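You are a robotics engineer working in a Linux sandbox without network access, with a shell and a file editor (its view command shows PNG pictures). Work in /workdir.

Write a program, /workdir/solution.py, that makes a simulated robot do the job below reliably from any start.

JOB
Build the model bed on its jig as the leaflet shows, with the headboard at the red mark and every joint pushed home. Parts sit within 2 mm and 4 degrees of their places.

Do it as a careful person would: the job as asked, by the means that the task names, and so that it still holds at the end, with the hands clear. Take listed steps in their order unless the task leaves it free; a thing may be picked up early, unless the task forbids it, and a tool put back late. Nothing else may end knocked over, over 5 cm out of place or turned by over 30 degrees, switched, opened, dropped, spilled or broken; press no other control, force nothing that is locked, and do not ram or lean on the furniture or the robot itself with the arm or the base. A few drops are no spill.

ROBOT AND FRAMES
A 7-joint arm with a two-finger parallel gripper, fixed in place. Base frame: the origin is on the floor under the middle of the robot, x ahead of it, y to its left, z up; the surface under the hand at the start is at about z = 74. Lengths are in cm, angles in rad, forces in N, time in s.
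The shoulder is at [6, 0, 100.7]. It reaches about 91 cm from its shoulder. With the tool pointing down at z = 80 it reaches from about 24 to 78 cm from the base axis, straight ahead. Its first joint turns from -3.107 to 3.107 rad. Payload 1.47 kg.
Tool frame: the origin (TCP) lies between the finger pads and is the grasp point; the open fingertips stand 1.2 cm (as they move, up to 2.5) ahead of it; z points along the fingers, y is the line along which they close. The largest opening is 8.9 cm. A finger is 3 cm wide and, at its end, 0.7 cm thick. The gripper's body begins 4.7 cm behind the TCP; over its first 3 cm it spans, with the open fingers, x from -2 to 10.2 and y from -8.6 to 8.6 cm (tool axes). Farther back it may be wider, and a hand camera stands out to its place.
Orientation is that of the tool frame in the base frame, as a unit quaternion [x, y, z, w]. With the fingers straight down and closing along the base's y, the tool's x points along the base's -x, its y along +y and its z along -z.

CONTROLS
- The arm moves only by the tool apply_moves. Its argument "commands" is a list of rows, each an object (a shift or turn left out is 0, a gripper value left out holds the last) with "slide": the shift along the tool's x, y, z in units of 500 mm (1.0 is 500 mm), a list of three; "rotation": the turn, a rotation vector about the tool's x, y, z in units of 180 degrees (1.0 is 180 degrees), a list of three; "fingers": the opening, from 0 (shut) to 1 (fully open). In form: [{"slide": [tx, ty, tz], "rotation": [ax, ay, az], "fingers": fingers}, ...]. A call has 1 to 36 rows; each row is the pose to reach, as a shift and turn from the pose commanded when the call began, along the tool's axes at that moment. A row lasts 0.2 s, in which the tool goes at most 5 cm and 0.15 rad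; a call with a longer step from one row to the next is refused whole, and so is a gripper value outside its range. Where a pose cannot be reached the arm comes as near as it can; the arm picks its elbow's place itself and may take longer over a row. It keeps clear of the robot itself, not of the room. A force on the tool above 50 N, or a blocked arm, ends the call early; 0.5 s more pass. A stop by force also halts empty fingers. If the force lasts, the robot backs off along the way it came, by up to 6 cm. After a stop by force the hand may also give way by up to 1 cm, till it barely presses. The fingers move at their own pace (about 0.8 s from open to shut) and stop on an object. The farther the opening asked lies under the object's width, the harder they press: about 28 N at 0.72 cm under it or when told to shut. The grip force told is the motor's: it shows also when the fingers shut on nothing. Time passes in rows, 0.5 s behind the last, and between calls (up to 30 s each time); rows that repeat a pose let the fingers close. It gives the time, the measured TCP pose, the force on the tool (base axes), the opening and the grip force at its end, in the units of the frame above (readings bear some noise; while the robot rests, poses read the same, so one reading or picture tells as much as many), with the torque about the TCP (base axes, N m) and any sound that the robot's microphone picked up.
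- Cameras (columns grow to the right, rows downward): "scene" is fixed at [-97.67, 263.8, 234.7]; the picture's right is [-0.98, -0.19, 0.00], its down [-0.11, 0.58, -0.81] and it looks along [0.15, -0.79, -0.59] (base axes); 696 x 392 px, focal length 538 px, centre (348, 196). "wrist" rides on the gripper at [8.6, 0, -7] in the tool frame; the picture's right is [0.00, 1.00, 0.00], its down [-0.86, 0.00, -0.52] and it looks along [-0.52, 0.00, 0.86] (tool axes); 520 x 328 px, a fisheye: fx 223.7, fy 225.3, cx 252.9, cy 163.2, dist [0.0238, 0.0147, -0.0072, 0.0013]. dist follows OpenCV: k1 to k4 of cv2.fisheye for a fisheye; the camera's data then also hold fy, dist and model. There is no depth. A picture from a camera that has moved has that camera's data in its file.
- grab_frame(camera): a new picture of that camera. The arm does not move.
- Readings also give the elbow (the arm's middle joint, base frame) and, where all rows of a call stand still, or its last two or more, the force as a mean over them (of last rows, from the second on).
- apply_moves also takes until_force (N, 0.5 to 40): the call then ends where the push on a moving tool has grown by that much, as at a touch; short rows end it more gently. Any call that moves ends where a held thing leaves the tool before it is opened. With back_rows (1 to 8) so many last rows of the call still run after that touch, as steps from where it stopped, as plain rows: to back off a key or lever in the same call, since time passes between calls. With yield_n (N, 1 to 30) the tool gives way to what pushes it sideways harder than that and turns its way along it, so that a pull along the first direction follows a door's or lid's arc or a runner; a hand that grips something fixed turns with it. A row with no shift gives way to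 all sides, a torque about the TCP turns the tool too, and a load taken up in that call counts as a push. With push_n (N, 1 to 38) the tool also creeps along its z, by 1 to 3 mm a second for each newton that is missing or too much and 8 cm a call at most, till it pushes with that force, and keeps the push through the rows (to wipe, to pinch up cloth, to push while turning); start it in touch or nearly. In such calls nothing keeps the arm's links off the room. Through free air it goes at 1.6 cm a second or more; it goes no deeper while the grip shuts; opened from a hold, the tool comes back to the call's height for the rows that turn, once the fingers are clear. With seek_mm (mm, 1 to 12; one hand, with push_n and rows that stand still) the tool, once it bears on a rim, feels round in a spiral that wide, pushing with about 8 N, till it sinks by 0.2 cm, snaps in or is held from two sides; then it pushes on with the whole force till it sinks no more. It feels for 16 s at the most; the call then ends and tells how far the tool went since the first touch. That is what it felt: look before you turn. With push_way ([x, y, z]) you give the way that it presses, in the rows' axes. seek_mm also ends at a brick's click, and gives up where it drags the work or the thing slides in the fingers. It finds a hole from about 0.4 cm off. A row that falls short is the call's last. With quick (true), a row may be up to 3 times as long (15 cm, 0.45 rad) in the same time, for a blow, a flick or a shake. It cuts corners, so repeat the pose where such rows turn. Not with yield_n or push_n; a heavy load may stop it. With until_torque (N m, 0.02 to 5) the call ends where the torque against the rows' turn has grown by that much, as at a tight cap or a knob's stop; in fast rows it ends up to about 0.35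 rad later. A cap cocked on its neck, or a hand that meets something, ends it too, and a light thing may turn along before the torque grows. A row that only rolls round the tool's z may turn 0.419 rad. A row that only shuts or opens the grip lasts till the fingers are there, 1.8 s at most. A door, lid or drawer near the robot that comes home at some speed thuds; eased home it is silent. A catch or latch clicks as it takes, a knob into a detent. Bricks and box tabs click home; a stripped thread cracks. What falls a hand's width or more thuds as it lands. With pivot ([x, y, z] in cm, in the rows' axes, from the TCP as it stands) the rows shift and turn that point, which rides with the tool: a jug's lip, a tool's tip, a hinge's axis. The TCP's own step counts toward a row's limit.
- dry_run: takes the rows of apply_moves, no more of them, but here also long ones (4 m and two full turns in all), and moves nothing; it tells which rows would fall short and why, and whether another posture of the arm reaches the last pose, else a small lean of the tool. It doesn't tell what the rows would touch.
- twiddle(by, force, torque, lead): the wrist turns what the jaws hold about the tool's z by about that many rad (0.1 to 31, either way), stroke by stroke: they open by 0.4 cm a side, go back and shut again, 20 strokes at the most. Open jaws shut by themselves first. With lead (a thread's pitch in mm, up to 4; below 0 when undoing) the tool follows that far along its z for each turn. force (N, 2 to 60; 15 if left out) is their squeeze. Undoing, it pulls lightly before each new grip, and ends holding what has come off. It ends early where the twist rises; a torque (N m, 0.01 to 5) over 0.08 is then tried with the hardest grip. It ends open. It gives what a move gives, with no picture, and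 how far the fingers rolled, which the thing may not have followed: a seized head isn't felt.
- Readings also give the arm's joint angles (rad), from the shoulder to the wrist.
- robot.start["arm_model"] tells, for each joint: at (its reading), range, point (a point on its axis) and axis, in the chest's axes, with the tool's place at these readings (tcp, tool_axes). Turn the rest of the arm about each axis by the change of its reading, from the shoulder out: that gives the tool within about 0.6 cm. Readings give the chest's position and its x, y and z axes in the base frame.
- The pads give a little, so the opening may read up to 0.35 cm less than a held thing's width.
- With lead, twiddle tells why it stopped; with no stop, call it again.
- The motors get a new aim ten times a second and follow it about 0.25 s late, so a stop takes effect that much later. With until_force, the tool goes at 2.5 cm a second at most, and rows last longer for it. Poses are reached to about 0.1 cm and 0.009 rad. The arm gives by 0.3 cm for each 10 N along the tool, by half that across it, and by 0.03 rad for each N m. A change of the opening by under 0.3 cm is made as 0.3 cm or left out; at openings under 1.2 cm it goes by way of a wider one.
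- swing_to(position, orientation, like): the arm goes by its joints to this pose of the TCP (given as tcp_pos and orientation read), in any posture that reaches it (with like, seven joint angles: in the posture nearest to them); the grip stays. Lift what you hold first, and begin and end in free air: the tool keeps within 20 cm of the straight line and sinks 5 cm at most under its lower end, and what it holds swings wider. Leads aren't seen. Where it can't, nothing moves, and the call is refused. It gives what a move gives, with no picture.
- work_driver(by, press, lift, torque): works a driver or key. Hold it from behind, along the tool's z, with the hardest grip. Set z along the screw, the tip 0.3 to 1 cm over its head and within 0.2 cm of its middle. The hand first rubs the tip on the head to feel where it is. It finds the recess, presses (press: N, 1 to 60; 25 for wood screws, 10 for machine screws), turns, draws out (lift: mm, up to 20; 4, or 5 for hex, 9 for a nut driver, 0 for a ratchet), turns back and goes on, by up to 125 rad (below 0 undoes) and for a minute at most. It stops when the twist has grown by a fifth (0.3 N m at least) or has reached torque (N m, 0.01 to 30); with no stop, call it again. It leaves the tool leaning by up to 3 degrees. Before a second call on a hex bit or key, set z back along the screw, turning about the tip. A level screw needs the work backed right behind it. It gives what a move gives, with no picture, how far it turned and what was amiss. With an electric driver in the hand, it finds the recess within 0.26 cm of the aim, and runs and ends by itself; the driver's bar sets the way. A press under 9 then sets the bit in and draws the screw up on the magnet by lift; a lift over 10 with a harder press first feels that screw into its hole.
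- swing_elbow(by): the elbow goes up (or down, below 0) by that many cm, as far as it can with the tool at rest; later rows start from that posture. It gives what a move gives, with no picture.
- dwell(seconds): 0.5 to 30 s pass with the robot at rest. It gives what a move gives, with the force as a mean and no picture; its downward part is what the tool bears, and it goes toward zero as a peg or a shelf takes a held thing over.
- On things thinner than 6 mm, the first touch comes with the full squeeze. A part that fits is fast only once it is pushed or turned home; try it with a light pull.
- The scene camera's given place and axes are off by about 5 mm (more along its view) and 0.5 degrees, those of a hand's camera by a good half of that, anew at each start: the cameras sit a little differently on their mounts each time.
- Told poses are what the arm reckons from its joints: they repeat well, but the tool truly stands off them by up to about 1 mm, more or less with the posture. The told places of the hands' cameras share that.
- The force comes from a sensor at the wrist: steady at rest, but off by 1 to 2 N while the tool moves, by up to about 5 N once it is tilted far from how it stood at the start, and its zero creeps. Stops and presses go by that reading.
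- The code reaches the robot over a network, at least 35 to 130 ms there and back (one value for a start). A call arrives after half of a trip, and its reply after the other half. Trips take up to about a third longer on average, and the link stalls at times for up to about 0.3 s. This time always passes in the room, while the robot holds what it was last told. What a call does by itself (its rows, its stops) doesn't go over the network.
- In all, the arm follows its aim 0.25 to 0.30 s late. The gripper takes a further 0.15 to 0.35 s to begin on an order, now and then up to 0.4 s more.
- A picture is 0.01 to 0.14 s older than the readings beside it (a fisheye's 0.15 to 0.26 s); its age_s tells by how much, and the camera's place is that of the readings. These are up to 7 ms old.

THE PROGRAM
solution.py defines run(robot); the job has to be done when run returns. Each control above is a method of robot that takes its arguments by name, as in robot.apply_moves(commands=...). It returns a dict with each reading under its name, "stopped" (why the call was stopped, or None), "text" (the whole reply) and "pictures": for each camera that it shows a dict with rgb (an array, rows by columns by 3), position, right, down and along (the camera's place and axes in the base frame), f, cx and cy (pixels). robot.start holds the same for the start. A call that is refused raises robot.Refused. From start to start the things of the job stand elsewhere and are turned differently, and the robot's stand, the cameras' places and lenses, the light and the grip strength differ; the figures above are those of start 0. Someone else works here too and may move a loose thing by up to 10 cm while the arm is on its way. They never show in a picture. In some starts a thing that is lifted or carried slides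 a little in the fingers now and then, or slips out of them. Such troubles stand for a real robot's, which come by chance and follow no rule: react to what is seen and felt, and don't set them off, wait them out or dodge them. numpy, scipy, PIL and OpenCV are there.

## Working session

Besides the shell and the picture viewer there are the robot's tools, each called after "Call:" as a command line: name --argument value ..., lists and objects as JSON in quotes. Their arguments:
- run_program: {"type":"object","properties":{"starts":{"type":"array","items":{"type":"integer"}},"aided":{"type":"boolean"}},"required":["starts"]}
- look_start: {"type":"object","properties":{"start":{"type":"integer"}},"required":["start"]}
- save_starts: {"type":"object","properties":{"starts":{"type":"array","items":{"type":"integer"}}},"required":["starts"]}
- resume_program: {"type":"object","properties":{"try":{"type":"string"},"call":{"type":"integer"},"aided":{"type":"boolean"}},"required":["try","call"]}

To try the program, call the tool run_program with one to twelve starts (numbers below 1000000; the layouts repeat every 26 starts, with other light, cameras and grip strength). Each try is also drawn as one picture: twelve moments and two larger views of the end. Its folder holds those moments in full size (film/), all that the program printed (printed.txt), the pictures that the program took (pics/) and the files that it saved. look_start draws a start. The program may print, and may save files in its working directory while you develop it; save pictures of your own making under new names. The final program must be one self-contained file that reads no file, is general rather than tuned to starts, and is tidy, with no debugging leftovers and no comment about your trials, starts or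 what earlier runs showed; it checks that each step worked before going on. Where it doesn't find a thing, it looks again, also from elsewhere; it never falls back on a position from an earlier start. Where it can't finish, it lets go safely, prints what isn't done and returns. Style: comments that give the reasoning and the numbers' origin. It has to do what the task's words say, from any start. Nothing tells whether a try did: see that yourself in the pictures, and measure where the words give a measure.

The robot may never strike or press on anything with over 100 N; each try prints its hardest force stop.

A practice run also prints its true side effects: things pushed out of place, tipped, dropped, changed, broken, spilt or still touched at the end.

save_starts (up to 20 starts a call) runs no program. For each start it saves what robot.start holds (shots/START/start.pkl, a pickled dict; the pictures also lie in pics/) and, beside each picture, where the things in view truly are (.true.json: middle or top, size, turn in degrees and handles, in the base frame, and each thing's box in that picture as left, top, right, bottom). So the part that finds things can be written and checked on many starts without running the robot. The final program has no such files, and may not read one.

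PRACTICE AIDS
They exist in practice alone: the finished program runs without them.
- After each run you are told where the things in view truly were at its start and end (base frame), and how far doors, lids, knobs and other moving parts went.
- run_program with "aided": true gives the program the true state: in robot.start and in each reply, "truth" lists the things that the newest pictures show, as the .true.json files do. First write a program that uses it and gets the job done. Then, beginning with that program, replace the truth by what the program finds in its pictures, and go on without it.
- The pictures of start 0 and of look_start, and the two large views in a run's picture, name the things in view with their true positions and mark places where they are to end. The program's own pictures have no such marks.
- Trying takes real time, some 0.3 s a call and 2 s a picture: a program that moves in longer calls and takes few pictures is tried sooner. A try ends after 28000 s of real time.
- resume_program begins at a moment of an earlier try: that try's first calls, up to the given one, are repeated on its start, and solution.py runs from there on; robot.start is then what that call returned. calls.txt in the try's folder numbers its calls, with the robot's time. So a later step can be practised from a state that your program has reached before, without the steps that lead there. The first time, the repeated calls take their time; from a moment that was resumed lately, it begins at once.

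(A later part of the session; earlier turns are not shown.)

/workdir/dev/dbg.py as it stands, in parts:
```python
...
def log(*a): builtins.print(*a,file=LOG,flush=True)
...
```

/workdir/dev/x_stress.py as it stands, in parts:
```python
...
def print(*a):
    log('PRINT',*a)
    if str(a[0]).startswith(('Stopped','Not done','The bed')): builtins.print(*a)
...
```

Call:
run_program --starts '[2,9,3,7,12,16,18,22]' --aided true

```text
start 2: the program ran to its end; ended at 1048 s after 562 calls; force stops 0; side effects: none; picture: runs/050_start2/film.png
truly, at the start (base frame, cm): model leg middle [44.2, 35.5, 76.8], turned -72.0 degrees; model leg middle [40.6, 42.5, 76.8], turned -61.0 degrees; model leg middle [42.6, -19.9, 76.8], turned -158.0 degrees; model leg middle [47.2, -8.7, 76.8], turned 154.0 degrees; long side rail middle [41.2, 9.7, 75.3], turned -97.0 degrees; long side rail middle [48.8, 21.8, 75.3], turned 91.0 degrees; foot rail middle [62.8, -6.6, 75.3], turned -3.0 degrees; notched head rail middle [65.3, 31.4, 75.3], turned -179.0 degrees; centre beam middle [65.3, -10.6, 74.7], turned 3.0 degrees; model slat middle [67.0, -14.5, 74.5], turned -1.0 degrees; model slat middle [73.4, -20.2, 74.5], turned -5.0 degrees; model slat middle [66.3, -25.3, 74.5], turned -1.0 degrees; model slat middle [67.5, -29.9, 74.5], turned 6.0 degrees; model slat middle [70.1, 55.9, 74.5], turned 2.0 degrees; forked post middle [48.6, 46.6, 75.0], turned 14.0 degrees; forked post middle [50.3, -20.0, 75.0], turned -18.0 degrees
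truly, at the end (base frame, cm): model leg middle [55.3, 1.0, 77.8], turned -90.0 degrees; model leg middle [72.3, 24.0, 77.8], turned -90.0 degrees; model leg middle [55.3, 24.0, 77.8], turned -90.0 degrees; model leg middle [72.3, 1.0, 77.8], turned -180.0 degrees; long side rail middle [55.3, 12.5, 79.3], turned -90.0 degrees; long side rail middle [72.3, 12.5, 79.3], turned 90.0 degrees; foot rail middle [63.8, 1.0, 79.3], turned 0.0 degrees; notched head rail middle [63.7, 24.0, 79.3], turned -180.0 degrees; centre beam middle [63.8, 12.5, 79.3], turned 90.0 degrees; model slat middle [63.8, 4.9, 80.5], turned 0.0 degrees; model slat middle [63.8, 16.3, 80.5], turned 0.0 degrees; model slat middle [63.8, 8.7, 80.5], turned 0.0 degrees; model slat middle [63.8, 12.5, 80.5], turned 0.0 degrees; model slat middle [63.8, 20.1, 80.5], turned 0.0 degrees; forked post middle [69.2, 24.0, 83.8], turned -90.0 degrees; forked post middle [58.2, 24.0, 83.8], turned 90.0 degrees
left foot leg: the grip missed
plank 1: the part in the fingers cannot be made out
left post: it does not sit right
The bed is built.

start 9: the program ran to its end; ended at 854 s after 457 calls; force stops 0; side effects: none; picture: runs/050_start9/film.png
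truly, at the start (base frame, cm): model leg middle [42.5, 23.0, 76.8], turned 180.0 degrees; model leg middle [41.1, 29.7, 76.8], turned -100.0 degrees; model leg middle [38.1, -25.0, 76.8], turned 153.0 degrees; model leg middle [37.3, -37.4, 76.8], turned 174.0 degrees; long side rail middle [36.7, 8.8, 75.3], turned 95.0 degrees; long side rail middle [42.6, -3.0, 75.3], turned -88.0 degrees; foot rail middle [56.8, -16.3, 75.3], turned -3.0 degrees; notched head rail middle [58.0, 21.0, 75.3], turned 178.0 degrees; centre beam middle [59.2, -20.4, 74.7], turned 0.0 degrees; model slat middle [72.7, -25.5, 74.5], turned 6.0 degrees; model slat middle [69.1, -33.2, 74.5], turned 7.0 degrees; model slat middle [53.0, -42.8, 74.5], turned -2.0 degrees; model slat middle [58.9, -38.3, 74.5], turned 178.0 degrees; model slat middle [52.3, 44.5, 74.5], turned 4.0 degrees; forked post middle [36.1, 38.9, 75.0], turned -2.0 degrees; forked post middle [44.7, -30.9, 75.0], turned 6.0 degrees
truly, at the end (base frame, cm): model leg middle [67.3, 14.0, 77.8], turned -180.0 degrees; model leg middle [50.3, -9.0, 77.8], turned 180.0 degrees; model leg middle [67.3, -9.0, 77.8], turned 180.0 degrees; model leg middle [50.3, 14.0, 77.8], turned 180.0 degrees; long side rail middle [67.4, 2.5, 79.3], turned 90.0 degrees; long side rail middle [50.3, 2.5, 79.3], turned -90.0 degrees; foot rail middle [58.8, -9.0, 79.3], turned 0.0 degrees; notched head rail middle [58.9, 14.0, 79.3], turned -180.0 degrees; centre beam middle [58.9, 2.5, 79.3], turned 90.0 degrees; model slat middle [58.9, 6.3, 80.5], turned 0.0 degrees; model slat middle [58.9, 10.1, 80.5], turned 0.0 degrees; model slat middle [58.8, 2.5, 80.5], turned 0.0 degrees; model slat middle [58.8, -5.1, 80.5], turned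 180.0 degrees; model slat middle [58.8, -1.3, 80.5], turned 0.0 degrees; forked post middle [64.4, 14.0, 83.8], turned -90.0 degrees; forked post middle [53.4, 14.0, 83.8], turned 90.0 degrees
slat 2: it does not sit right
The bed is built.

start 3: the program ran to its end; ended at 1115 s after 587 calls; force stops 0; side effects: none; picture: runs/050_start3/film.png
truly, at the start (base frame, cm): model leg middle [40.5, 48.9, 76.8], turned 18.0 degrees; model leg middle [41.9, 57.9, 76.8], turned -22.0 degrees; model leg middle [48.8, -0.2, 76.8], turned 123.0 degrees; model leg middle [46.8, -6.0, 76.8], turned -171.0 degrees; long side rail middle [41.7, 24.3, 75.3], turned 93.0 degrees; long side rail middle [46.2, 18.2, 75.3], turned -87.0 degrees; foot rail middle [64.3, -0.3, 75.3], turned -3.0 degrees; notched head rail middle [60.9, 36.1, 75.3], turned 177.0 degrees; centre beam middle [63.7, -6.5, 74.7], turned -1.0 degrees; model slat middle [67.2, -9.9, 74.5], turned 0.0 degrees; model slat middle [72.8, -15.5, 74.5], turned -3.0 degrees; model slat middle [70.5, -20.1, 74.5], turned -1.0 degrees; model slat middle [77.2, -25.0, 74.5], turned 9.0 degrees; model slat middle [64.5, 60.9, 74.5], turned -179.0 degrees; forked post middle [48.0, 57.4, 75.0], turned -10.0 degrees; forked post middle [44.7, -18.9, 75.0], turned -10.0 degrees
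truly, at the end (base frame, cm): model leg middle [55.3, 29.0, 77.8], turned 0.0 degrees; model leg middle [72.3, 6.1, 77.8], turned -90.0 degrees; model leg middle [55.3, 6.1, 77.8], turned 90.0 degrees; model leg middle [72.3, 29.1, 77.8], turned -180.0 degrees; long side rail middle [72.3, 17.6, 79.3], turned 90.0 degrees; long side rail middle [55.3, 17.5, 79.3], turned -90.0 degrees; foot rail middle [63.7, 6.1, 79.3], turned 0.0 degrees; notched head rail middle [63.8, 29.0, 79.3], turned -180.0 degrees; centre beam middle [63.8, 17.5, 79.3], turned 90.0 degrees; model slat middle [63.8, 13.7, 80.5], turned 0.0 degrees; model slat middle [63.8, 9.9, 80.5], turned 0.0 degrees; model slat middle [63.8, 17.6, 80.5], turned 0.0 degrees; model slat middle [63.8, 21.3, 80.5], turned 0.0 degrees; model slat middle [63.8, 25.2, 80.5], turned -180.0 degrees; forked post middle [58.3, 29.0, 83.8], turned -90.0 degrees; forked post middle [69.3, 29.1, 83.8], turned -90.0 degrees
centre beam: it does not sit right
centre beam: the part has to be put in again
centre beam: the beam cannot be gripped
slat 4: it does not sit right
cap: the grip missed
The bed is built.

start 7: the program ran to its end; ended at 926 s after 501 calls; force stops 0; side effects: none; picture: runs/050_start7/film.png
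truly, at the start (base frame, cm): model leg middle [43.8, 37.7, 76.8], turned 74.0 degrees; model leg middle [42.2, 54.9, 76.8], turned 128.0 degrees; model leg middle [42.9, -20.3, 76.8], turned -153.0 degrees; model leg middle [44.0, -9.6, 76.8], turned 81.0 degrees; long side rail middle [43.8, 9.3, 75.3], turned 79.0 degrees; long side rail middle [50.6, 9.6, 75.3], turned -92.0 degrees; foot rail middle [75.6, -6.4, 75.3], turned 6.0 degrees; notched head rail middle [62.6, 32.4, 75.3], turned -179.0 degrees; centre beam middle [61.6, -11.0, 74.7], turned 2.0 degrees; model slat middle [65.5, -16.0, 74.5], turned 1.0 degrees; model slat middle [64.5, -20.1, 74.5], turned -1.0 degrees; model slat middle [61.8, -24.2, 74.5], turned 5.0 degrees; model slat middle [65.0, -30.0, 74.5], turned -12.0 degrees; model slat middle [67.9, 56.2, 74.5], turned -4.0 degrees; forked post middle [48.3, 49.6, 75.0], turned 1.0 degrees; forked post middle [49.2, -25.6, 75.0], turned -7.0 degrees
truly, at the end (base frame, cm): model leg middle [55.3, 1.1, 77.8], turned 0.0 degrees; model leg middle [72.3, 24.1, 77.8], turned 90.0 degrees; model leg middle [55.3, 24.1, 77.8], turned -90.0 degrees; model leg middle [72.3, 1.1, 77.8], turned 90.0 degrees; long side rail middle [72.3, 12.6, 79.3], turned 90.0 degrees; long side rail middle [55.3, 12.6, 79.3], turned -90.0 degrees; foot rail middle [63.9, 1.1, 79.3], turned 0.0 degrees; notched head rail middle [63.9, 24.1, 79.3], turned -180.0 degrees; centre beam middle [63.9, 12.6, 79.3], turned 90.0 degrees; model slat middle [63.9, 8.7, 80.5], turned 0.0 degrees; model slat middle [63.9, 12.5, 80.5], turned 0.0 degrees; model slat middle [63.9, 16.4, 80.5], turned 0.0 degrees; model slat middle [63.9, 4.9, 80.5], turned 0.0 degrees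; model slat middle [63.9, 20.2, 80.5], turned 0.0 degrees; forked post middle [58.4, 24.1, 83.8], turned -90.0 degrees; forked post middle [69.4, 24.1, 83.8], turned 90.0 degrees
The bed is built.

start 12: the program ran to its end; ended at 1006 s after 512 calls; force stops 0; side effects: none; picture: runs/050_start12/film.png
truly, at the start (base frame, cm): model leg middle [42.8, 36.6, 76.8], turned -140.0 degrees; model leg middle [41.9, 49.2, 76.8], turned 131.0 degrees; model leg middle [46.7, -13.2, 76.8], turned -117.0 degrees; model leg middle [41.8, -20.5, 76.8], turned -32.0 degrees; long side rail middle [42.5, 16.5, 75.3], turned 96.0 degrees; long side rail middle [47.6, 16.0, 75.3], turned -91.0 degrees; foot rail middle [57.4, -6.2, 75.3], turned 5.0 degrees; notched head rail middle [65.5, 30.8, 75.3], turned 177.0 degrees; centre beam middle [64.2, -10.4, 74.7], turned 0.0 degrees; model slat middle [64.9, -15.6, 74.5], turned 1.0 degrees; model slat middle [62.1, -20.3, 74.5], turned 0.0 degrees; model slat middle [73.0, -23.8, 74.5], turned -179.0 degrees; model slat middle [67.1, -31.9, 74.5], turned 34.0 degrees; model slat middle [73.1, 53.8, 74.5], turned 1.0 degrees; forked post middle [48.2, 51.1, 75.0], turned -4.0 degrees; forked post middle [47.9, -26.4, 75.0], turned 11.0 degrees
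truly, at the end (base frame, cm): model leg middle [72.3, 24.1, 77.8], turned 180.0 degrees; model leg middle [55.3, 24.0, 77.8], turned 90.0 degrees; model leg middle [55.3, 1.0, 77.8], turned -90.0 degrees; model leg middle [72.3, 1.1, 77.8], turned 0.0 degrees; long side rail middle [72.3, 12.6, 79.3], turned 90.0 degrees; long side rail middle [55.3, 12.5, 79.3], turned -90.0 degrees; foot rail middle [63.8, 1.1, 79.3], turned 0.0 degrees; notched head rail middle [63.9, 24.0, 79.3], turned -180.0 degrees; centre beam middle [63.8, 12.6, 79.3], turned 90.0 degrees; model slat middle [63.8, 5.0, 80.5], turned 0.0 degrees; model slat middle [63.8, 8.8, 80.5], turned 0.0 degrees; model slat middle [63.8, 16.4, 80.5], turned -180.0 degrees; model slat middle [63.9, 12.6, 80.5], turned 0.0 degrees; model slat middle [63.9, 20.2, 80.5], turned 0.0 degrees; forked post middle [58.4, 24.1, 83.8], turned 90.0 degrees; forked post middle [69.4, 24.1, 83.8], turned 90.0 degrees
The bed is built.

start 16: the program ran to its end; ended at 822 s after 458 calls; force stops 0; side effects: none; picture: runs/050_start16/film.png
truly, at the start (base frame, cm): model leg middle [48.7, 36.2, 76.8], turned 133.0 degrees; model leg middle [43.1, 43.9, 76.8], turned -160.0 degrees; model leg middle [44.2, -12.3, 76.8], turned -142.0 degrees; model leg middle [67.8, -24.3, 76.8], turned 172.0 degrees; long side rail middle [43.7, 16.0, 75.3], turned 86.0 degrees; long side rail middle [50.2, 10.1, 75.3], turned -89.0 degrees; foot rail middle [68.5, -5.3, 75.3], turned 3.0 degrees; notched head rail middle [62.1, 30.5, 75.3], turned -176.0 degrees; centre beam middle [69.5, -10.3, 74.7], turned 5.0 degrees; model slat middle [62.3, -14.9, 74.5], turned -4.0 degrees; model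 slat middle [60.9, -19.0, 74.5], turned 1.0 degrees; model slat middle [56.0, -32.0, 74.5], turned 1.0 degrees; model slat middle [75.5, -29.9, 74.5], turned -2.0 degrees; model slat middle [60.8, 57.1, 74.5], turned -1.0 degrees; forked post middle [48.5, 50.4, 75.0], turned 0.0 degrees; forked post middle [44.8, -22.1, 75.0], turned -5.0 degrees
truly, at the end (base frame, cm): model leg middle [72.3, 1.1, 77.8], turned 90.0 degrees; model leg middle [55.3, 1.1, 77.8], turned 180.0 degrees; model leg middle [55.3, 24.1, 77.8], turned -90.0 degrees; model leg middle [72.3, 24.1, 77.8], turned -180.0 degrees; long side rail middle [72.3, 12.6, 79.3], turned 90.0 degrees; long side rail middle [55.3, 12.6, 79.3], turned -90.0 degrees; foot rail middle [63.8, 1.1, 79.3], turned 0.0 degrees; notched head rail middle [63.8, 24.1, 79.3], turned -180.0 degrees; centre beam middle [63.8, 12.6, 79.3], turned 90.0 degrees; model slat middle [63.8, 5.0, 80.5], turned 0.0 degrees; model slat middle [63.8, 8.8, 80.5], turned 0.0 degrees; model slat middle [63.8, 12.6, 80.5], turned 0.0 degrees; model slat middle [63.8, 16.4, 80.5], turned 0.0 degrees; model slat middle [63.7, 20.2, 80.5], turned 0.0 degrees; forked post middle [58.3, 24.1, 83.8], turned -90.0 degrees; forked post middle [69.3, 24.1, 83.8], turned 90.0 degrees
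The bed is built.

start 18: the program ran to its end; ended at 904 s after 494 calls; force stops 0; side effects: none; picture: runs/050_start18/film.png
truly, at the start (base frame, cm): model leg middle [42.4, 32.7, 76.8], turned -178.0 degrees; model leg middle [35.8, 46.7, 76.8], turned -27.0 degrees; model leg middle [35.7, -8.5, 76.8], turned 100.0 degrees; model leg middle [37.6, -18.3, 76.8], turned -175.0 degrees; long side rail middle [36.0, 17.0, 75.3], turned 90.0 degrees; long side rail middle [42.8, 10.2, 75.3], turned -96.0 degrees; foot rail middle [60.6, -1.2, 75.3], turned 4.0 degrees; notched head rail middle [60.9, 35.2, 75.3], turned 180.0 degrees; centre beam middle [59.8, -5.7, 74.7], turned 4.0 degrees; model slat middle [62.6, -11.2, 74.5], turned 2.0 degrees; model slat middle [59.2, -15.8, 74.5], turned -3.0 degrees; model slat middle [60.4, -19.4, 74.5], turned 0.0 degrees; model slat middle [59.5, -23.2, 74.5], turned -179.0 degrees; model slat middle [61.0, 60.0, 74.5], turned -174.0 degrees; forked post middle [43.5, 49.7, 75.0], turned 7.0 degrees; forked post middle [45.1, -14.9, 75.0], turned 30.0 degrees
truly, at the end (base frame, cm): model leg middle [50.3, 29.0, 77.8], turned -180.0 degrees; model leg middle [67.3, 6.0, 77.8], turned -90.0 degrees; model leg middle [67.3, 29.1, 77.8], turned 90.0 degrees; model leg middle [50.3, 6.1, 77.8], turned 180.0 degrees; long side rail middle [67.3, 17.6, 79.3], turned 90.0 degrees; long side rail middle [50.3, 17.5, 79.3], turned -90.0 degrees; foot rail middle [58.9, 6.1, 79.3], turned 0.0 degrees; notched head rail middle [58.9, 29.1, 79.3], turned -180.0 degrees; centre beam middle [58.8, 17.6, 79.3], turned 90.0 degrees; model slat middle [58.9, 9.9, 80.5], turned 0.0 degrees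; model slat middle [58.8, 17.5, 80.5], turned 0.0 degrees; model slat middle [58.8, 21.4, 80.5], turned 0.0 degrees; model slat middle [58.9, 13.7, 80.5], turned -180.0 degrees; model slat middle [58.9, 25.2, 80.5], turned -180.0 degrees; forked post middle [53.3, 29.1, 83.8], turned -90.0 degrees; forked post middle [64.3, 29.1, 83.8], turned 90.0 degrees
slat 1: the grip missed
slat 3: it does not sit right
The bed is built.

start 22: the program ran to its end; ended at 840 s after 460 calls; force stops 0; side effects: none; picture: runs/050_start22/film.png
truly, at the start (base frame, cm): model leg middle [47.1, 41.1, 76.8], turned -78.0 degrees; model leg middle [37.4, 28.7, 76.8], turned 87.0 degrees; model leg middle [39.4, -10.4, 76.8], turned -25.0 degrees; model leg middle [33.4, -24.4, 76.8], turned 10.0 degrees; long side rail middle [31.8, -2.8, 75.3], turned 101.0 degrees; long side rail middle [37.6, 7.7, 75.3], turned -89.0 degrees; foot rail middle [56.5, -11.3, 75.3], turned 2.0 degrees; notched head rail middle [53.7, 27.5, 75.3], turned 179.0 degrees; centre beam middle [54.1, -15.3, 74.7], turned 3.0 degrees; model slat middle [49.3, -20.7, 74.5], turned 1.0 degrees; model slat middle [57.6, -24.4, 74.5], turned -1.0 degrees; model slat middle [54.5, -29.0, 74.5], turned 2.0 degrees; model slat middle [61.9, -34.9, 74.5], turned -169.0 degrees; model slat middle [63.8, 48.8, 74.5], turned 4.0 degrees; forked post middle [38.5, 42.5, 75.0], turned -20.0 degrees; forked post middle [41.0, -30.5, 75.0], turned 15.0 degrees
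truly, at the end (base frame, cm): model leg middle [62.3, 19.0, 77.8], turned -90.0 degrees; model leg middle [45.3, 19.0, 77.8], turned 0.0 degrees; model leg middle [62.3, -3.9, 77.8], turned 0.0 degrees; model leg middle [45.3, -4.0, 77.8], turned 90.0 degrees; long side rail middle [45.3, 7.5, 79.3], turned -90.0 degrees; long side rail middle [62.3, 7.5, 79.3], turned 90.0 degrees; foot rail middle [53.8, -4.0, 79.3], turned 0.0 degrees; notched head rail middle [53.8, 19.0, 79.3], turned -180.0 degrees; centre beam middle [53.8, 7.5, 79.3], turned 90.0 degrees; model slat middle [53.8, 3.7, 80.5], turned 0.0 degrees; model slat middle [53.8, -0.1, 80.5], turned 0.0 degrees; model slat middle [53.8, 7.5, 80.5], turned 0.0 degrees; model slat middle [53.8, 11.3, 80.5], turned -180.0 degrees; model slat middle [53.8, 15.1, 80.5], turned 0.0 degrees; forked post middle [48.3, 19.0, 83.8], turned -90.0 degrees; forked post middle [59.3, 19.0, 83.8], turned 90.0 degrees
slat 3: a part slipped out of the fingers
The bed is built.
```

```bash
cd /workdir; sync; for d in runs/050_*; do echo "== $d forced $(grep -c FORCED $d/log.txt)"; grep -E "SLIDE BACK|TROUBLE|UNSEATED|DROP|SLID|OVER THE" $d/log.txt | cut -c1-100 | uniq -c | head -24; grep -A4 "SLIDE BACK" $d/log.txt | grep "measure side" | cut -c1-90; done; cat dev/t_final.py | cut -c1-220
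```

```text
== runs/050_start12 forced 7
      1   SLIDE BACK -0.6594164309952254
      1   SLIDE BACK -0.41050782279188797
  measure side rail 1 [ 0.033 -0.034 -0.043] 0.016 ev 181/225 37/42
  measure side rail 1 [-0.016 -0.    -0.015] 0.007 ev 197/231 36/44
== runs/050_start16 forced 5
      1   SLIDE BACK 0.3156281984847385
      1   SLIDE BACK -0.42833053781402886
  measure side rail 1 [ 0.     0.005 -0.005] 0.015 ev 167/197 41/46
  measure side rail 1 [0.007 0.067 0.021] 0.004 ev 167/196 41/46
== runs/050_start18 forced 5
      1   SLIDE BACK -0.5585332277353027
      1   SLIDE BACK -0.5243714861202758
      1  TROUBLE the grip missed
      1   UNSEATED slat 3
  measure side rail 1 [ 0.018  0.005 -0.022] 0.012 ev 161/195 42/46
  measure side rail 1 [-0.002  0.01  -0.038] 0.006 ev 198/227 36/42
== runs/050_start2 forced 6
      1  TROUBLE the grip missed
      1   SLIDE BACK 0.4157971983691838
      1   SLIDE BACK 0.3024384184404084
      2   SLID
      1  TROUBLE the part in the fingers cannot be made out
      1   SLID
      1   UNSEATED left post
  measure side rail 1 [-0.002 -0.024 -0.037] 0.014 ev 205/227 39/42
  measure side rail 1 [-0.01   0.    -0.033] 0.004 ev 198/227 35/43
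== runs/050_start22 forced 6
      1   SLIDE BACK 0.4431665200422062
      1   SLIDE BACK -0.5969082217543618
      1   DROP slat stopped in row 4: the held thing left the tool; the commanded pose is now the measured o
      1  TROUBLE a part slipped out of the fingers
  measure side rail 1 [0.019 0.017 0.023] 0.011 ev 168/195 42/46
  measure side rail 1 [-0.001  0.001 -0.008] 0.004 ev 194/227 39/46
== runs/050_start3 forced 11
      1   SLIDE BACK 0.44338748600973155
      1   SLIDE BACK 0.33029323813982925
      1   UNSEATED centre beam
      1  TROUBLE the part has to be put in again
      1  TROUBLE the beam cannot be gripped
      1   SLID
      1   UNSEATED slat 4
      1  TROUBLE the grip missed
  measure side rail 1 [ 0.034  0.043 -0.028] 0.017 ev 195/232 40/44
  measure side rail 1 [-0.022  0.07  -0.056] 0.010 ev 162/191 37/45
== runs/050_start7 forced 9
      1   SLIDE BACK -0.5258105409162684
      1   SLIDE BACK 0.5254784860682874
  measure side rail 1 [ 0.024  0.035 -0.004] 0.015 ev 196/227 40/46
  measure side rail 1 [-0.015 -0.027 -0.047] 0.007 ev 178/207 45/54
== runs/050_start9 forced 6
      1   SLIDE BACK -0.2833804996788929
      1   SLIDE BACK 0.542321705364362
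      1   UNSEATED slat 2
  measure side rail 1 [ 0.028  0.001 -0.062] 0.019 ev 188/230 36/45
  measure side rail 1 [-0.002 -0.023 -0.068] 0.004 ev 197/228 39/44
# measure the headboard parts in the last wrist pictures of each try: t_final.py RUN
exec(open('/workdir/dev/common.py').read())
J={20:(63.85,2.5),21:(63.8,7.5),22:(53.85,7.5),23:(53.85,17.5),24:(63.85,17.6),25:(53.85,22.55),161:(68.85,7.5),162:(53.8,22.5),163:(63.85,12.5),164:(63.85,2.5),165:(58.85,2.5),166:(53.85,17.6)}
nom=frame(Rotation.from_matrix(np.array([[0,1,0],[-.857,0,-.515],[-.515,0,.857]]).T).as_matrix(),(8.6,0,-7))
for s,(x,y) in J.items():
    if sys.argv[2:] and str(s) not in sys.argv[2:]: continue
    d=f'/workdir/runs/{sys.argv[1]}_start{s}'
    F=sorted(glob.glob(d+'/pics/*_wrist.png'),key=lambda f:int(os.path.basename(f).split('_')[0]))[-5:]
    views=[];cam=None
    for f in F:
        p=json.load(open(f[:-3]+'json'))
        tool=frame(Rotation.from_matrix(np.array([p['right'],p['down'],p['along']]).T).as_matrix(),p['position'])@inverse(nom)
        cam=cam or Camera(p,tool)
        views.append(View(cam,cv2.imread(f)[...,::-1],tool,8.88))
    jig=Thing('jig',shift(x,y,74)@turn(z=np.pi/2))
    T=[Thing(st.kind,jig.pose@st.seat) for st in STEPS]; scene=[jig]+T
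    def share():
        E=[evidence(views,t,scene) for t in T[:16]]; return sum(f.sum() for f,e in E)/sum(e.sum() for f,e in E)
    sh=[]
    for rep in range(5):    # only the 16 parts whose true places are listed take part in the calibration
        fit(views,[Body([jig]+T[:16],(.5,.5,.5,.004,.004,.01))],scene,(10,8,6,5,4,3,3,2,2,2),calibrate=True)
        for st,t in zip(STEPS,T): t.pose=jig.pose@st.seat
        sh.append(round(float(share()),2))
        if rep and abs(sh[-1]-sh[-2])<.005 and sh[-1]>.7: break
    print('  frame match',sh,'jig',jig.pose[:3,3],'mount',twist(inverse(cam.told)@cam.mount)[:3])
    if s in (161,165): sheet([draw(views[k],T,scene) for k in (0,3)],2,f'/workdir/dev/f{s}.png')
    out=[]
    for st,t in list(zip(STEPS,T))[16:]:
        seat=t.pose; c=t.centre
        refine(views,t,scene,(.3,.3,.3,.03,.03,.03))
        f,e=evidence(views,t,scene)
        off=(t.centre-c)*10; ang=np.degrees(np.linalg.norm(twist(inverse(seat)@t.pose)[3:]))
        out.append(f'{st.name} ({off[0]:+.1f},{off[1]:+.1f},{off[2]:+.1f})mm {ang:.1f}deg {f.sum()/e.sum():.2f}')
    print(s,' | '.join(out),flush=True)
```

```bash
cd /workdir && for x in "9:slat 2" "3:slat 4" "18:slat 3"; do s=${x%%:*}; n=${x#*:}; echo "=== $s $n"; grep -v "   edge\|\[v\|checkpoint" runs/050_start$s/log.txt | cut -c1-150 > /tmp/l.txt; awk -v n="$n" '$0 ~ "^"n" "{c++} c==1{print; k++} k>13{exit}' /tmp/l.txt | grep -v "free\|hand\|see"; echo ...; grep -B14 -A3 "UNSEATED $n" /tmp/l.txt | grep -v "free\|hand\|see "; done
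```

```text
=== 9 slat 2
slat 2 400.2
 pick slat cost 0.1 tilt 0.00 roll -0.00 moved [-0.025 -0.043 -0.002] None w 1.6 23.2 [0.01  0.012 0.022]
  FORCED miss slat [ 0.553 -0.1   -0.005]
  align 2 [ 0.034  0.08  -0.033 -0.004  0.     0.002]
  lower stopped in row 6:  [ 0.523 -0.055  0.168 -0.002 -0.002 -0.003] [-0.5  0.   1.1]
  EASE wiggle [ 0.522 -0.055  0.148 -0.002  0.002 -0.003] [-2.1  0.1  7.4] 425.7 None
  lower stopped in row 3:  [ 0.548 -0.051  0.137 -0.004  0.    -0.003] [-1.5 -0.2  0.9]
  measure slat 1 [0.023 0.02  0.005] 0.013 ev 103/114 5/10
slat 3 429.9
...
  EASE feel_round [-0.459  0.241  7.666  0.006  0.01   0.001] [ 0.7 -0.8  8.6] 672.7 None
  lower stopped in row 4:  [-0.588  0.181  7.648  0.006  0.016  0.001] [ 0.  -0.4  1.3]
  align 1 [ 0.045 -0.002 -0.015  0.005 -0.    -0.002]
  lower stopped in row 36: [-0.09  -0.038 -0.103  0.003  0.008 -0.001] [-0.7 -0.7  2.2]
  measure cherry plank 1 [0.071 0.023 0.012] 0.003 ev 89/108 11/14
plank 2 687.7
  measure cherry plank 5 [ 0.029  0.033 -0.01 ] 0.005 ev 484/623 55/93
  measure slat 5 [ 0.031  0.003 -0.002] 0.037 ev 526/697 24/31
  measure slat 5 [0.039 0.003 0.015] 0.008 ev 640/695 37/44
  measure slat 4 [-0.035 -0.046 -0.01 ] 0.029 ev 462/565 26/29
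  measure slat 3 [-0.665 -0.014  0.032] 0.064 ev 417/478 24/31
  measure slat 5 [-0.652 -0.003  0.055] 0.067 ev 550/645 31/39
  UNSEATED slat 2
  measure slat 3 [-0.024 -0.013 -0.021] 0.008 ev 376/395 15/18
 find again [58.79  13.968 81.647] []
slat 2 720.8
=== 3 slat 4
slat 4 561.4
 pick slat cost 0.8 tilt 0.15 roll -0.00 moved [ 0.061  0.037 -0.001] None w 1.59 27.9 [-0.027  0.03  -0.021]
  FORCED miss slat [-0.271 -0.043 -0.012]
  align 2 [ 0.014  0.066 -0.032  0.007  0.    -0.007]
  lower stopped in row 6:  [-0.337  0.027  0.445  0.007  0.004 -0.014] [-0.3 -1.   1.4]
  EASE wiggle [-0.507  0.021  0.231  0.005  0.018 -0.014] [ 0.5 -1.9  4.9] 585.5 None
  lower stopped in row 4:  [-0.417  0.044  0.14   0.005  0.018 -0.016] [ 0.4 -1.   1.9]
  measure slat 1 [ 0.746  0.013 -0.053] 0.017 ev 105/114 5/10
slat 5 589.7
...
  EASE feel_round [ 0.385  0.141  0.205  0.004  0.021 -0.012] [-1.9 -2.5  9.4] 722.4 None
  lower stopped in row 5:  [ 0.283  0.021  0.146 -0.006  0.023  0.006] [ 0.5 -0.6  1.8]
  SLID
  align 2 [ 0.049 -0.028  0.025  0.001 -0.005 -0.008]
  lower stopped in row 8:  [ 0.049 -0.046 -0.24  -0.003 -0.005 -0.005] [-0.2 -1.6  1.7]
  measure post 1 [-0.036 -0.001 -0.016] 0.010 ev 73/120 15/22
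  measure post 5 [-0.004  0.015 -0.016] 0.006 ev 483/612 142/175
left post 748.3
  measure post 5 [ 0.001  0.017 -0.014] 0.005 ev 549/713 149/172
  measure slat 5 [ 0.015 -0.02  -0.014] 0.006 ev 484/614 35/41
  measure slat 5 [0.629 0.038 0.046] 0.071 ev 540/607 35/54
  measure slat 5 [0.619 0.036 0.023] 0.069 ev 547/662 41/50
  UNSEATED slat 4
  measure slat 5 [-0.034 -0.005 -0.015] 0.005 ev 413/520 30/40
  measure slat 3 [-0.027 -0.022 -0.027] 0.005 ev 362/409 19/25
  measure slat 3 [-0.04  -0.05  -0.043] 0.013 ev 224/240 13/15
=== 18 slat 3
slat 3 420.2
 pick slat cost 0.2 tilt 0.01 roll -0.00 moved [-0.009  0.065  0.   ] None w 1.6 28.1 [-0.053  0.025 -0.106]
  FORCED miss slat [ 0.523 -0.127  0.007]
  align 1 [ 0.046 -0.042  0.035  0.005  0.006 -0.001]
  lower stopped in row 5:  [ 0.541 -0.159  0.425  0.005 -0.002  0.008] [-0.2 -0.3  1.1]
  EASE wiggle [ 0.45  -0.18   0.426  0.001  0.006  0.006] [-1.1 -0.8  6.5] 440.8 None
  lower stopped in row 3:  [ 0.474 -0.184  0.426  0.003  0.008  0.006] [-0.5 -0.2  1. ]
  EASE feel_round [ 0.642 -0.065 -0.126 -0.005 -0.014  0.004] [ 0.2 -0.3  1. ] 446.4 stopped in row 3: it sank and bears again, or is held from two si
  lower stopped in row 3:  [ 0.592 -0.07  -0.126 -0.003 -0.014  0.004] [ 0.1 -0.2  1.2]
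...
  lower stopped in row 4:  [-0.603 -0.165  5.401  0.003  0.003  0.005] [0.4 0.4 1.7]
  EASE feel_round [-0.609 -0.178  5.371 -0.005  0.005 -0.003] [0.4 0.1 7.2] 715.9 None
  lower stopped in row 4:  [-0.583 -0.203  5.381 -0.003  0.003  0.007] [0.6 0.  1.8]
  align 1 [-0.023 -0.01   0.005 -0.004  0.005 -0.001]
  lower stopped in row 25: [-0.083 -0.004 -0.005 -0.002  0.005 -0.001] [ 0.2 -0.1  1. ]
  measure dark plank 1 [0.07  0.022 0.037] 0.004 ev 77/106 13/14
plank 3 728.8
  measure dark plank 5 [ 0.053  0.008 -0.015] 0.003 ev 492/601 78/95
  measure slat 5 [ 0.028  0.024 -0.009] 0.013 ev 553/716 30/38
  measure slat 5 [0.006 0.004 0.   ] 0.018 ev 662/730 35/40
  measure slat 4 [-0.65   0.033  0.047] 0.076 ev 468/584 30/35
  measure slat 5 [-0.668  0.033  0.067] 0.069 ev 543/675 24/32
  UNSEATED slat 3
  measure slat 3 [ 0.028 -0.037 -0.038] 0.003 ev 453/485 29/36
  measure slat 3 [ 0.046 -0.048 -0.045] 0.005 ev 370/396 23/27
 find again [58.797 28.877 83.926] []
```

```bash
cd /workdir && cat > dev/t.py <<'E'
import glob,re,numpy as np,collections
F=sorted(glob.glob('runs/039_*/log.txt')+glob.glob('runs/04[0-4]_*/log.txt')+glob.glob('runs/03[01]_*/log.txt'))
M=collections.defaultdict(list); R=collections.defaultdict(list)
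for f in F:
    last=None
    for l in open(f):
        m=re.match(r'\s+lower .*?\[(.*?)\]',l)
        if m: last=[float(x) for x in m.group(1).split()]
        m=re.match(r'\s+measure ([a-z ]+) (\d) \[(.*?)\] ([\d.]+)',l)
        if m:
            v=[float(x) for x in m.group(3).split()]
            M[m.group(1),min(int(m.group(2)),3)].append((np.hypot(*v[:2]),f[5:-8]))
            if m.group(2)=='1' and last: R[m.group(1)].append((np.hypot(*last[:2]),f[5:-8])); last=None
for name,D in (('seen',M),('felt',R)):
    for k in sorted(D):
        a=np.array([x for x,_ in D[k]]); print(name,k,len(a),'p50 %.2f p99 %.2f'%tuple(np.percentile(a,[50,99])),'>.2:',(a>.2).sum(),'>.3:',(a>.3).sum(),'>.4:',(a>.4).sum(),[(round(float(x),2),n) for x,n in sorted(D[k])[-2:]])
E
python3 dev/t.py
```

```text
seen ('beam', 1) 74 p50 0.07 p99 0.78 >.2: 8 >.3: 8 >.4: 8 [(0.74, '039_start108'), (0.87, '042_start159')]
seen ('beam', 3) 9 p50 0.05 p99 0.45 >.2: 1 >.3: 1 >.4: 1 [(0.09, '041_start138'), (0.49, '031_start91')]
seen ('cap', 1) 71 p50 0.02 p99 0.09 >.2: 0 >.3: 0 >.4: 0 [(0.09, '042_start158'), (0.09, '041_start135')]
seen ('cap', 3) 82 p50 0.04 p99 0.09 >.2: 0 >.3: 0 >.4: 0 [(0.08, '031_start83'), (0.09, '042_start158')]
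seen ('cherry plank', 1) 144 p50 0.05 p99 0.13 >.2: 0 >.3: 0 >.4: 0 [(0.14, '041_start130'), (0.15, '030_start52')]
seen ('cherry plank', 3) 21 p50 0.03 p99 0.13 >.2: 0 >.3: 0 >.4: 0 [(0.08, '030_start55'), (0.14, '030_start55')]
seen ('dark plank', 1) 72 p50 0.05 p99 0.11 >.2: 0 >.3: 0 >.4: 0 [(0.11, '039_start113'), (0.12, '042_start142')]
seen ('dark plank', 3) 21 p50 0.06 p99 0.08 >.2: 0 >.3: 0 >.4: 0 [(0.07, '039_start97'), (0.09, '039_start97')]
seen ('foot rail', 1) 73 p50 0.03 p99 0.08 >.2: 0 >.3: 0 >.4: 0 [(0.08, '042_start156'), (0.09, '030_start56')]
seen ('foot rail', 3) 9 p50 0.02 p99 0.06 >.2: 0 >.3: 0 >.4: 0 [(0.02, '039_start113'), (0.06, '031_start91')]
seen ('head rail', 1) 73 p50 0.02 p99 0.10 >.2: 0 >.3: 0 >.4: 0 [(0.08, '040_start118'), (0.15, '031_start79')]
seen ('head rail', 3) 5 p50 0.03 p99 0.05 >.2: 0 >.3: 0 >.4: 0 [(0.05, '039_start113'), (0.05, '031_start91')]
seen ('leg', 1) 299 p50 0.03 p99 0.08 >.2: 0 >.3: 0 >.4: 0 [(0.1, '042_start142'), (0.1, '040_start123')]
seen ('leg', 3) 95 p50 0.02 p99 0.09 >.2: 0 >.3: 0 >.4: 0 [(0.09, '031_start97'), (0.1, '039_start109')]
seen ('post', 1) 146 p50 0.05 p99 0.11 >.2: 0 >.3: 0 >.4: 0 [(0.12, '041_start138'), (0.13, '042_start158')]
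seen ('post', 3) 12 p50 0.03 p99 0.05 >.2: 0 >.3: 0 >.4: 0 [(0.04, '042_start144'), (0.05, '039_start97')]
seen ('side rail', 1) 149 p50 0.03 p99 0.25 >.2: 2 >.3: 2 >.4: 0 [(0.37, '042_start142'), (0.37, '041_start135')]
seen ('side rail', 3) 18 p50 0.04 p99 0.39 >.2: 2 >.3: 2 >.4: 0 [(0.35, '042_start142'), (0.4, '041_start135')]
seen ('slat', 1) 366 p50 0.03 p99 0.07 >.2: 1 >.3: 1 >.4: 0 [(0.08, '039_start108'), (0.3, '031_start85')]
seen ('slat', 3) 526 p50 0.03 p99 0.09 >.2: 2 >.3: 2 >.4: 2 [(0.43, '031_start85'), (0.64, '041_start135')]
felt beam 74 p50 0.05 p99 0.12 >.2: 0 >.3: 0 >.4: 0 [(0.11, '031_start91'), (0.15, '040_start139')]
felt cap 71 p50 0.09 p99 0.17 >.2: 0 >.3: 0 >.4: 0 [(0.17, '040_start117'), (0.17, '039_start106')]
felt cherry plank 144 p50 0.06 p99 0.13 >.2: 0 >.3: 0 >.4: 0 [(0.13, '042_start144'), (0.18, '042_start157')]
felt dark plank 72 p50 0.06 p99 0.13 >.2: 0 >.3: 0 >.4: 0 [(0.13, '042_start160'), (0.14, '042_start142')]
felt foot rail 73 p50 0.06 p99 0.19 >.2: 1 >.3: 0 >.4: 0 [(0.16, '030_start56'), (0.25, '039_start108')]
felt head rail 73 p50 0.05 p99 0.12 >.2: 0 >.3: 0 >.4: 0 [(0.12, '040_start123'), (0.13, '030_start54')]
felt leg 299 p50 0.06 p99 0.13 >.2: 0 >.3: 0 >.4: 0 [(0.15, '031_start97'), (0.18, '031_start95')]
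felt post 146 p50 0.06 p99 0.35 >.2: 7 >.3: 3 >.4: 1 [(0.35, '041_start135'), (0.54, '030_start68')]
felt side rail 149 p50 0.05 p99 0.34 >.2: 3 >.3: 2 >.4: 2 [(0.41, '042_start142'), (0.44, '041_start135')]
felt slat 366 p50 0.05 p99 0.18 >.2: 2 >.3: 0 >.4: 0 [(0.2, '030_start64'), (0.21, '039_start108')]
```

```bash
cd /workdir && for r in 031_start85 041_start135 031_start91; do echo "=== $r"; grep -v "   edge\|\[v\|checkpoint\|free\|hand\|  see" runs/$r/log.txt | cut -c1-140 | awk '/measure (slat|beam) [0-9] \[/{s=$0; sub(/.*\[/,"",s); split(s,a," "); if (a[1]*a[1]+a[2]*a[2]>0.08) {for(i=NR-7;i<NR;i++) print b[i%20]; print; k=3; next}} k>0{print; k--} {b[NR%20]=$0}' | head -34; done
```

```text
=== 031_start85
slat 5 426.2
 drag slat [-7.846 -1.564  0.   ] stopped in row 6: th [0.05  0.031 0.121]
 find again [59.805 54.709 74.301] []
 pick slat cost 2.2 tilt 0.30 roll 0.00 moved [0.033 0.053 0.   ] None w 1.6 28.0 [ 0.004 -0.05   0.042]
  SLID
  align 2 [ 0.034  0.012  0.064 -0.004 -0.003  0.001]
  lower stopped in row 7:  [-0.026 -0.02  -0.056 -0.002  0.004  0.001] [-0.7 -0.2  0.5]
  measure slat 1 [ 0.304 -0.001 -0.108] 0.019 ev 108/114 7/10
 drag slat [-7.846 -1.564  0.   ] stopped in row 6: th [0.05  0.031 0.121]
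 find again [59.805 54.709 74.301] []
 pick slat cost 2.2 tilt 0.30 roll 0.00 moved [0.033 0.053 0.   ] None w 1.6 28.0 [ 0.004 -0.05   0.042]
  SLID
  align 2 [ 0.034  0.012  0.064 -0.004 -0.003  0.001]
  lower stopped in row 7:  [-0.026 -0.02  -0.056 -0.002  0.004  0.001] [-0.7 -0.2  0.5]
slat 3 351.4
  measure slat 5 [ 0.434 -0.008  0.308] 0.035 ev 480/558 41/51
  UNSEATED slat 5
 TROUBLE the part has to be put in again
slat 5 492.9
=== 041_start135
  measure post 1 [-0.055  0.025 -0.115] 0.007 ev 112/149 15/18
left post 711.8
  SWING [74.34 19.08 95.61] [49.525 -2.946 85.032] [ 0.115  0.805  0.325  0.976 -0.298  1.237  0.401]
  side post -1.1
 pick post cost 4.0 tilt 0.75 roll 0.00 moved [-0.01  -0.022  0.   ] None w 1.99 27.5 [0.062 0.041 0.001]
 TROUBLE the grip missed
left post 732.0
  measure slat 4 [-0.644 -0.002  0.039] 0.009 ev 163/185 27/30
  measure slat 5 [ 0.059 -0.035  0.028] 0.012 ev 179/198 22/33
  measure slat 5 [ 0.077 -0.046  0.049] 0.008 ev 174/190 20/32
  measure slat 5 [ 0.085 -0.016  0.06 ] 0.010 ev 128/160 21/34
=== 031_start91
 find again [58.649 -0.325 83.334] []
centre beam 354.9
 pick beam cost 2.3 tilt 0.27 roll 0.17 moved [-0.006  0.003  0.002] None w 1.2 28.4 [-0.008 -0.019 -0.03 ]
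  SLID
  align 1 [-0.002 -0.02  -0.033 -0.003  0.003 -0.001]
  lower None [ 0.076 -0.081 -0.747 -0.006 -0.011 -0.001] [ 0.1 -0.3  3.7]
  measure beam 1 [-0.004  0.01  -0.002] 0.008 ev 80/142 2/4
  measure beam 5 [0.045 0.484 0.061] 0.040 ev 466/973 6/15
  UNSEATED centre beam
  FOUND flat beam 75.8 False [69.396 11.344 76.483] [ 0. -0.  1.] ev 253/435 3/6 False
  FOUND in space beam [58.904 14.038 79.023] [-0.222 -0.024 -0.975]
```

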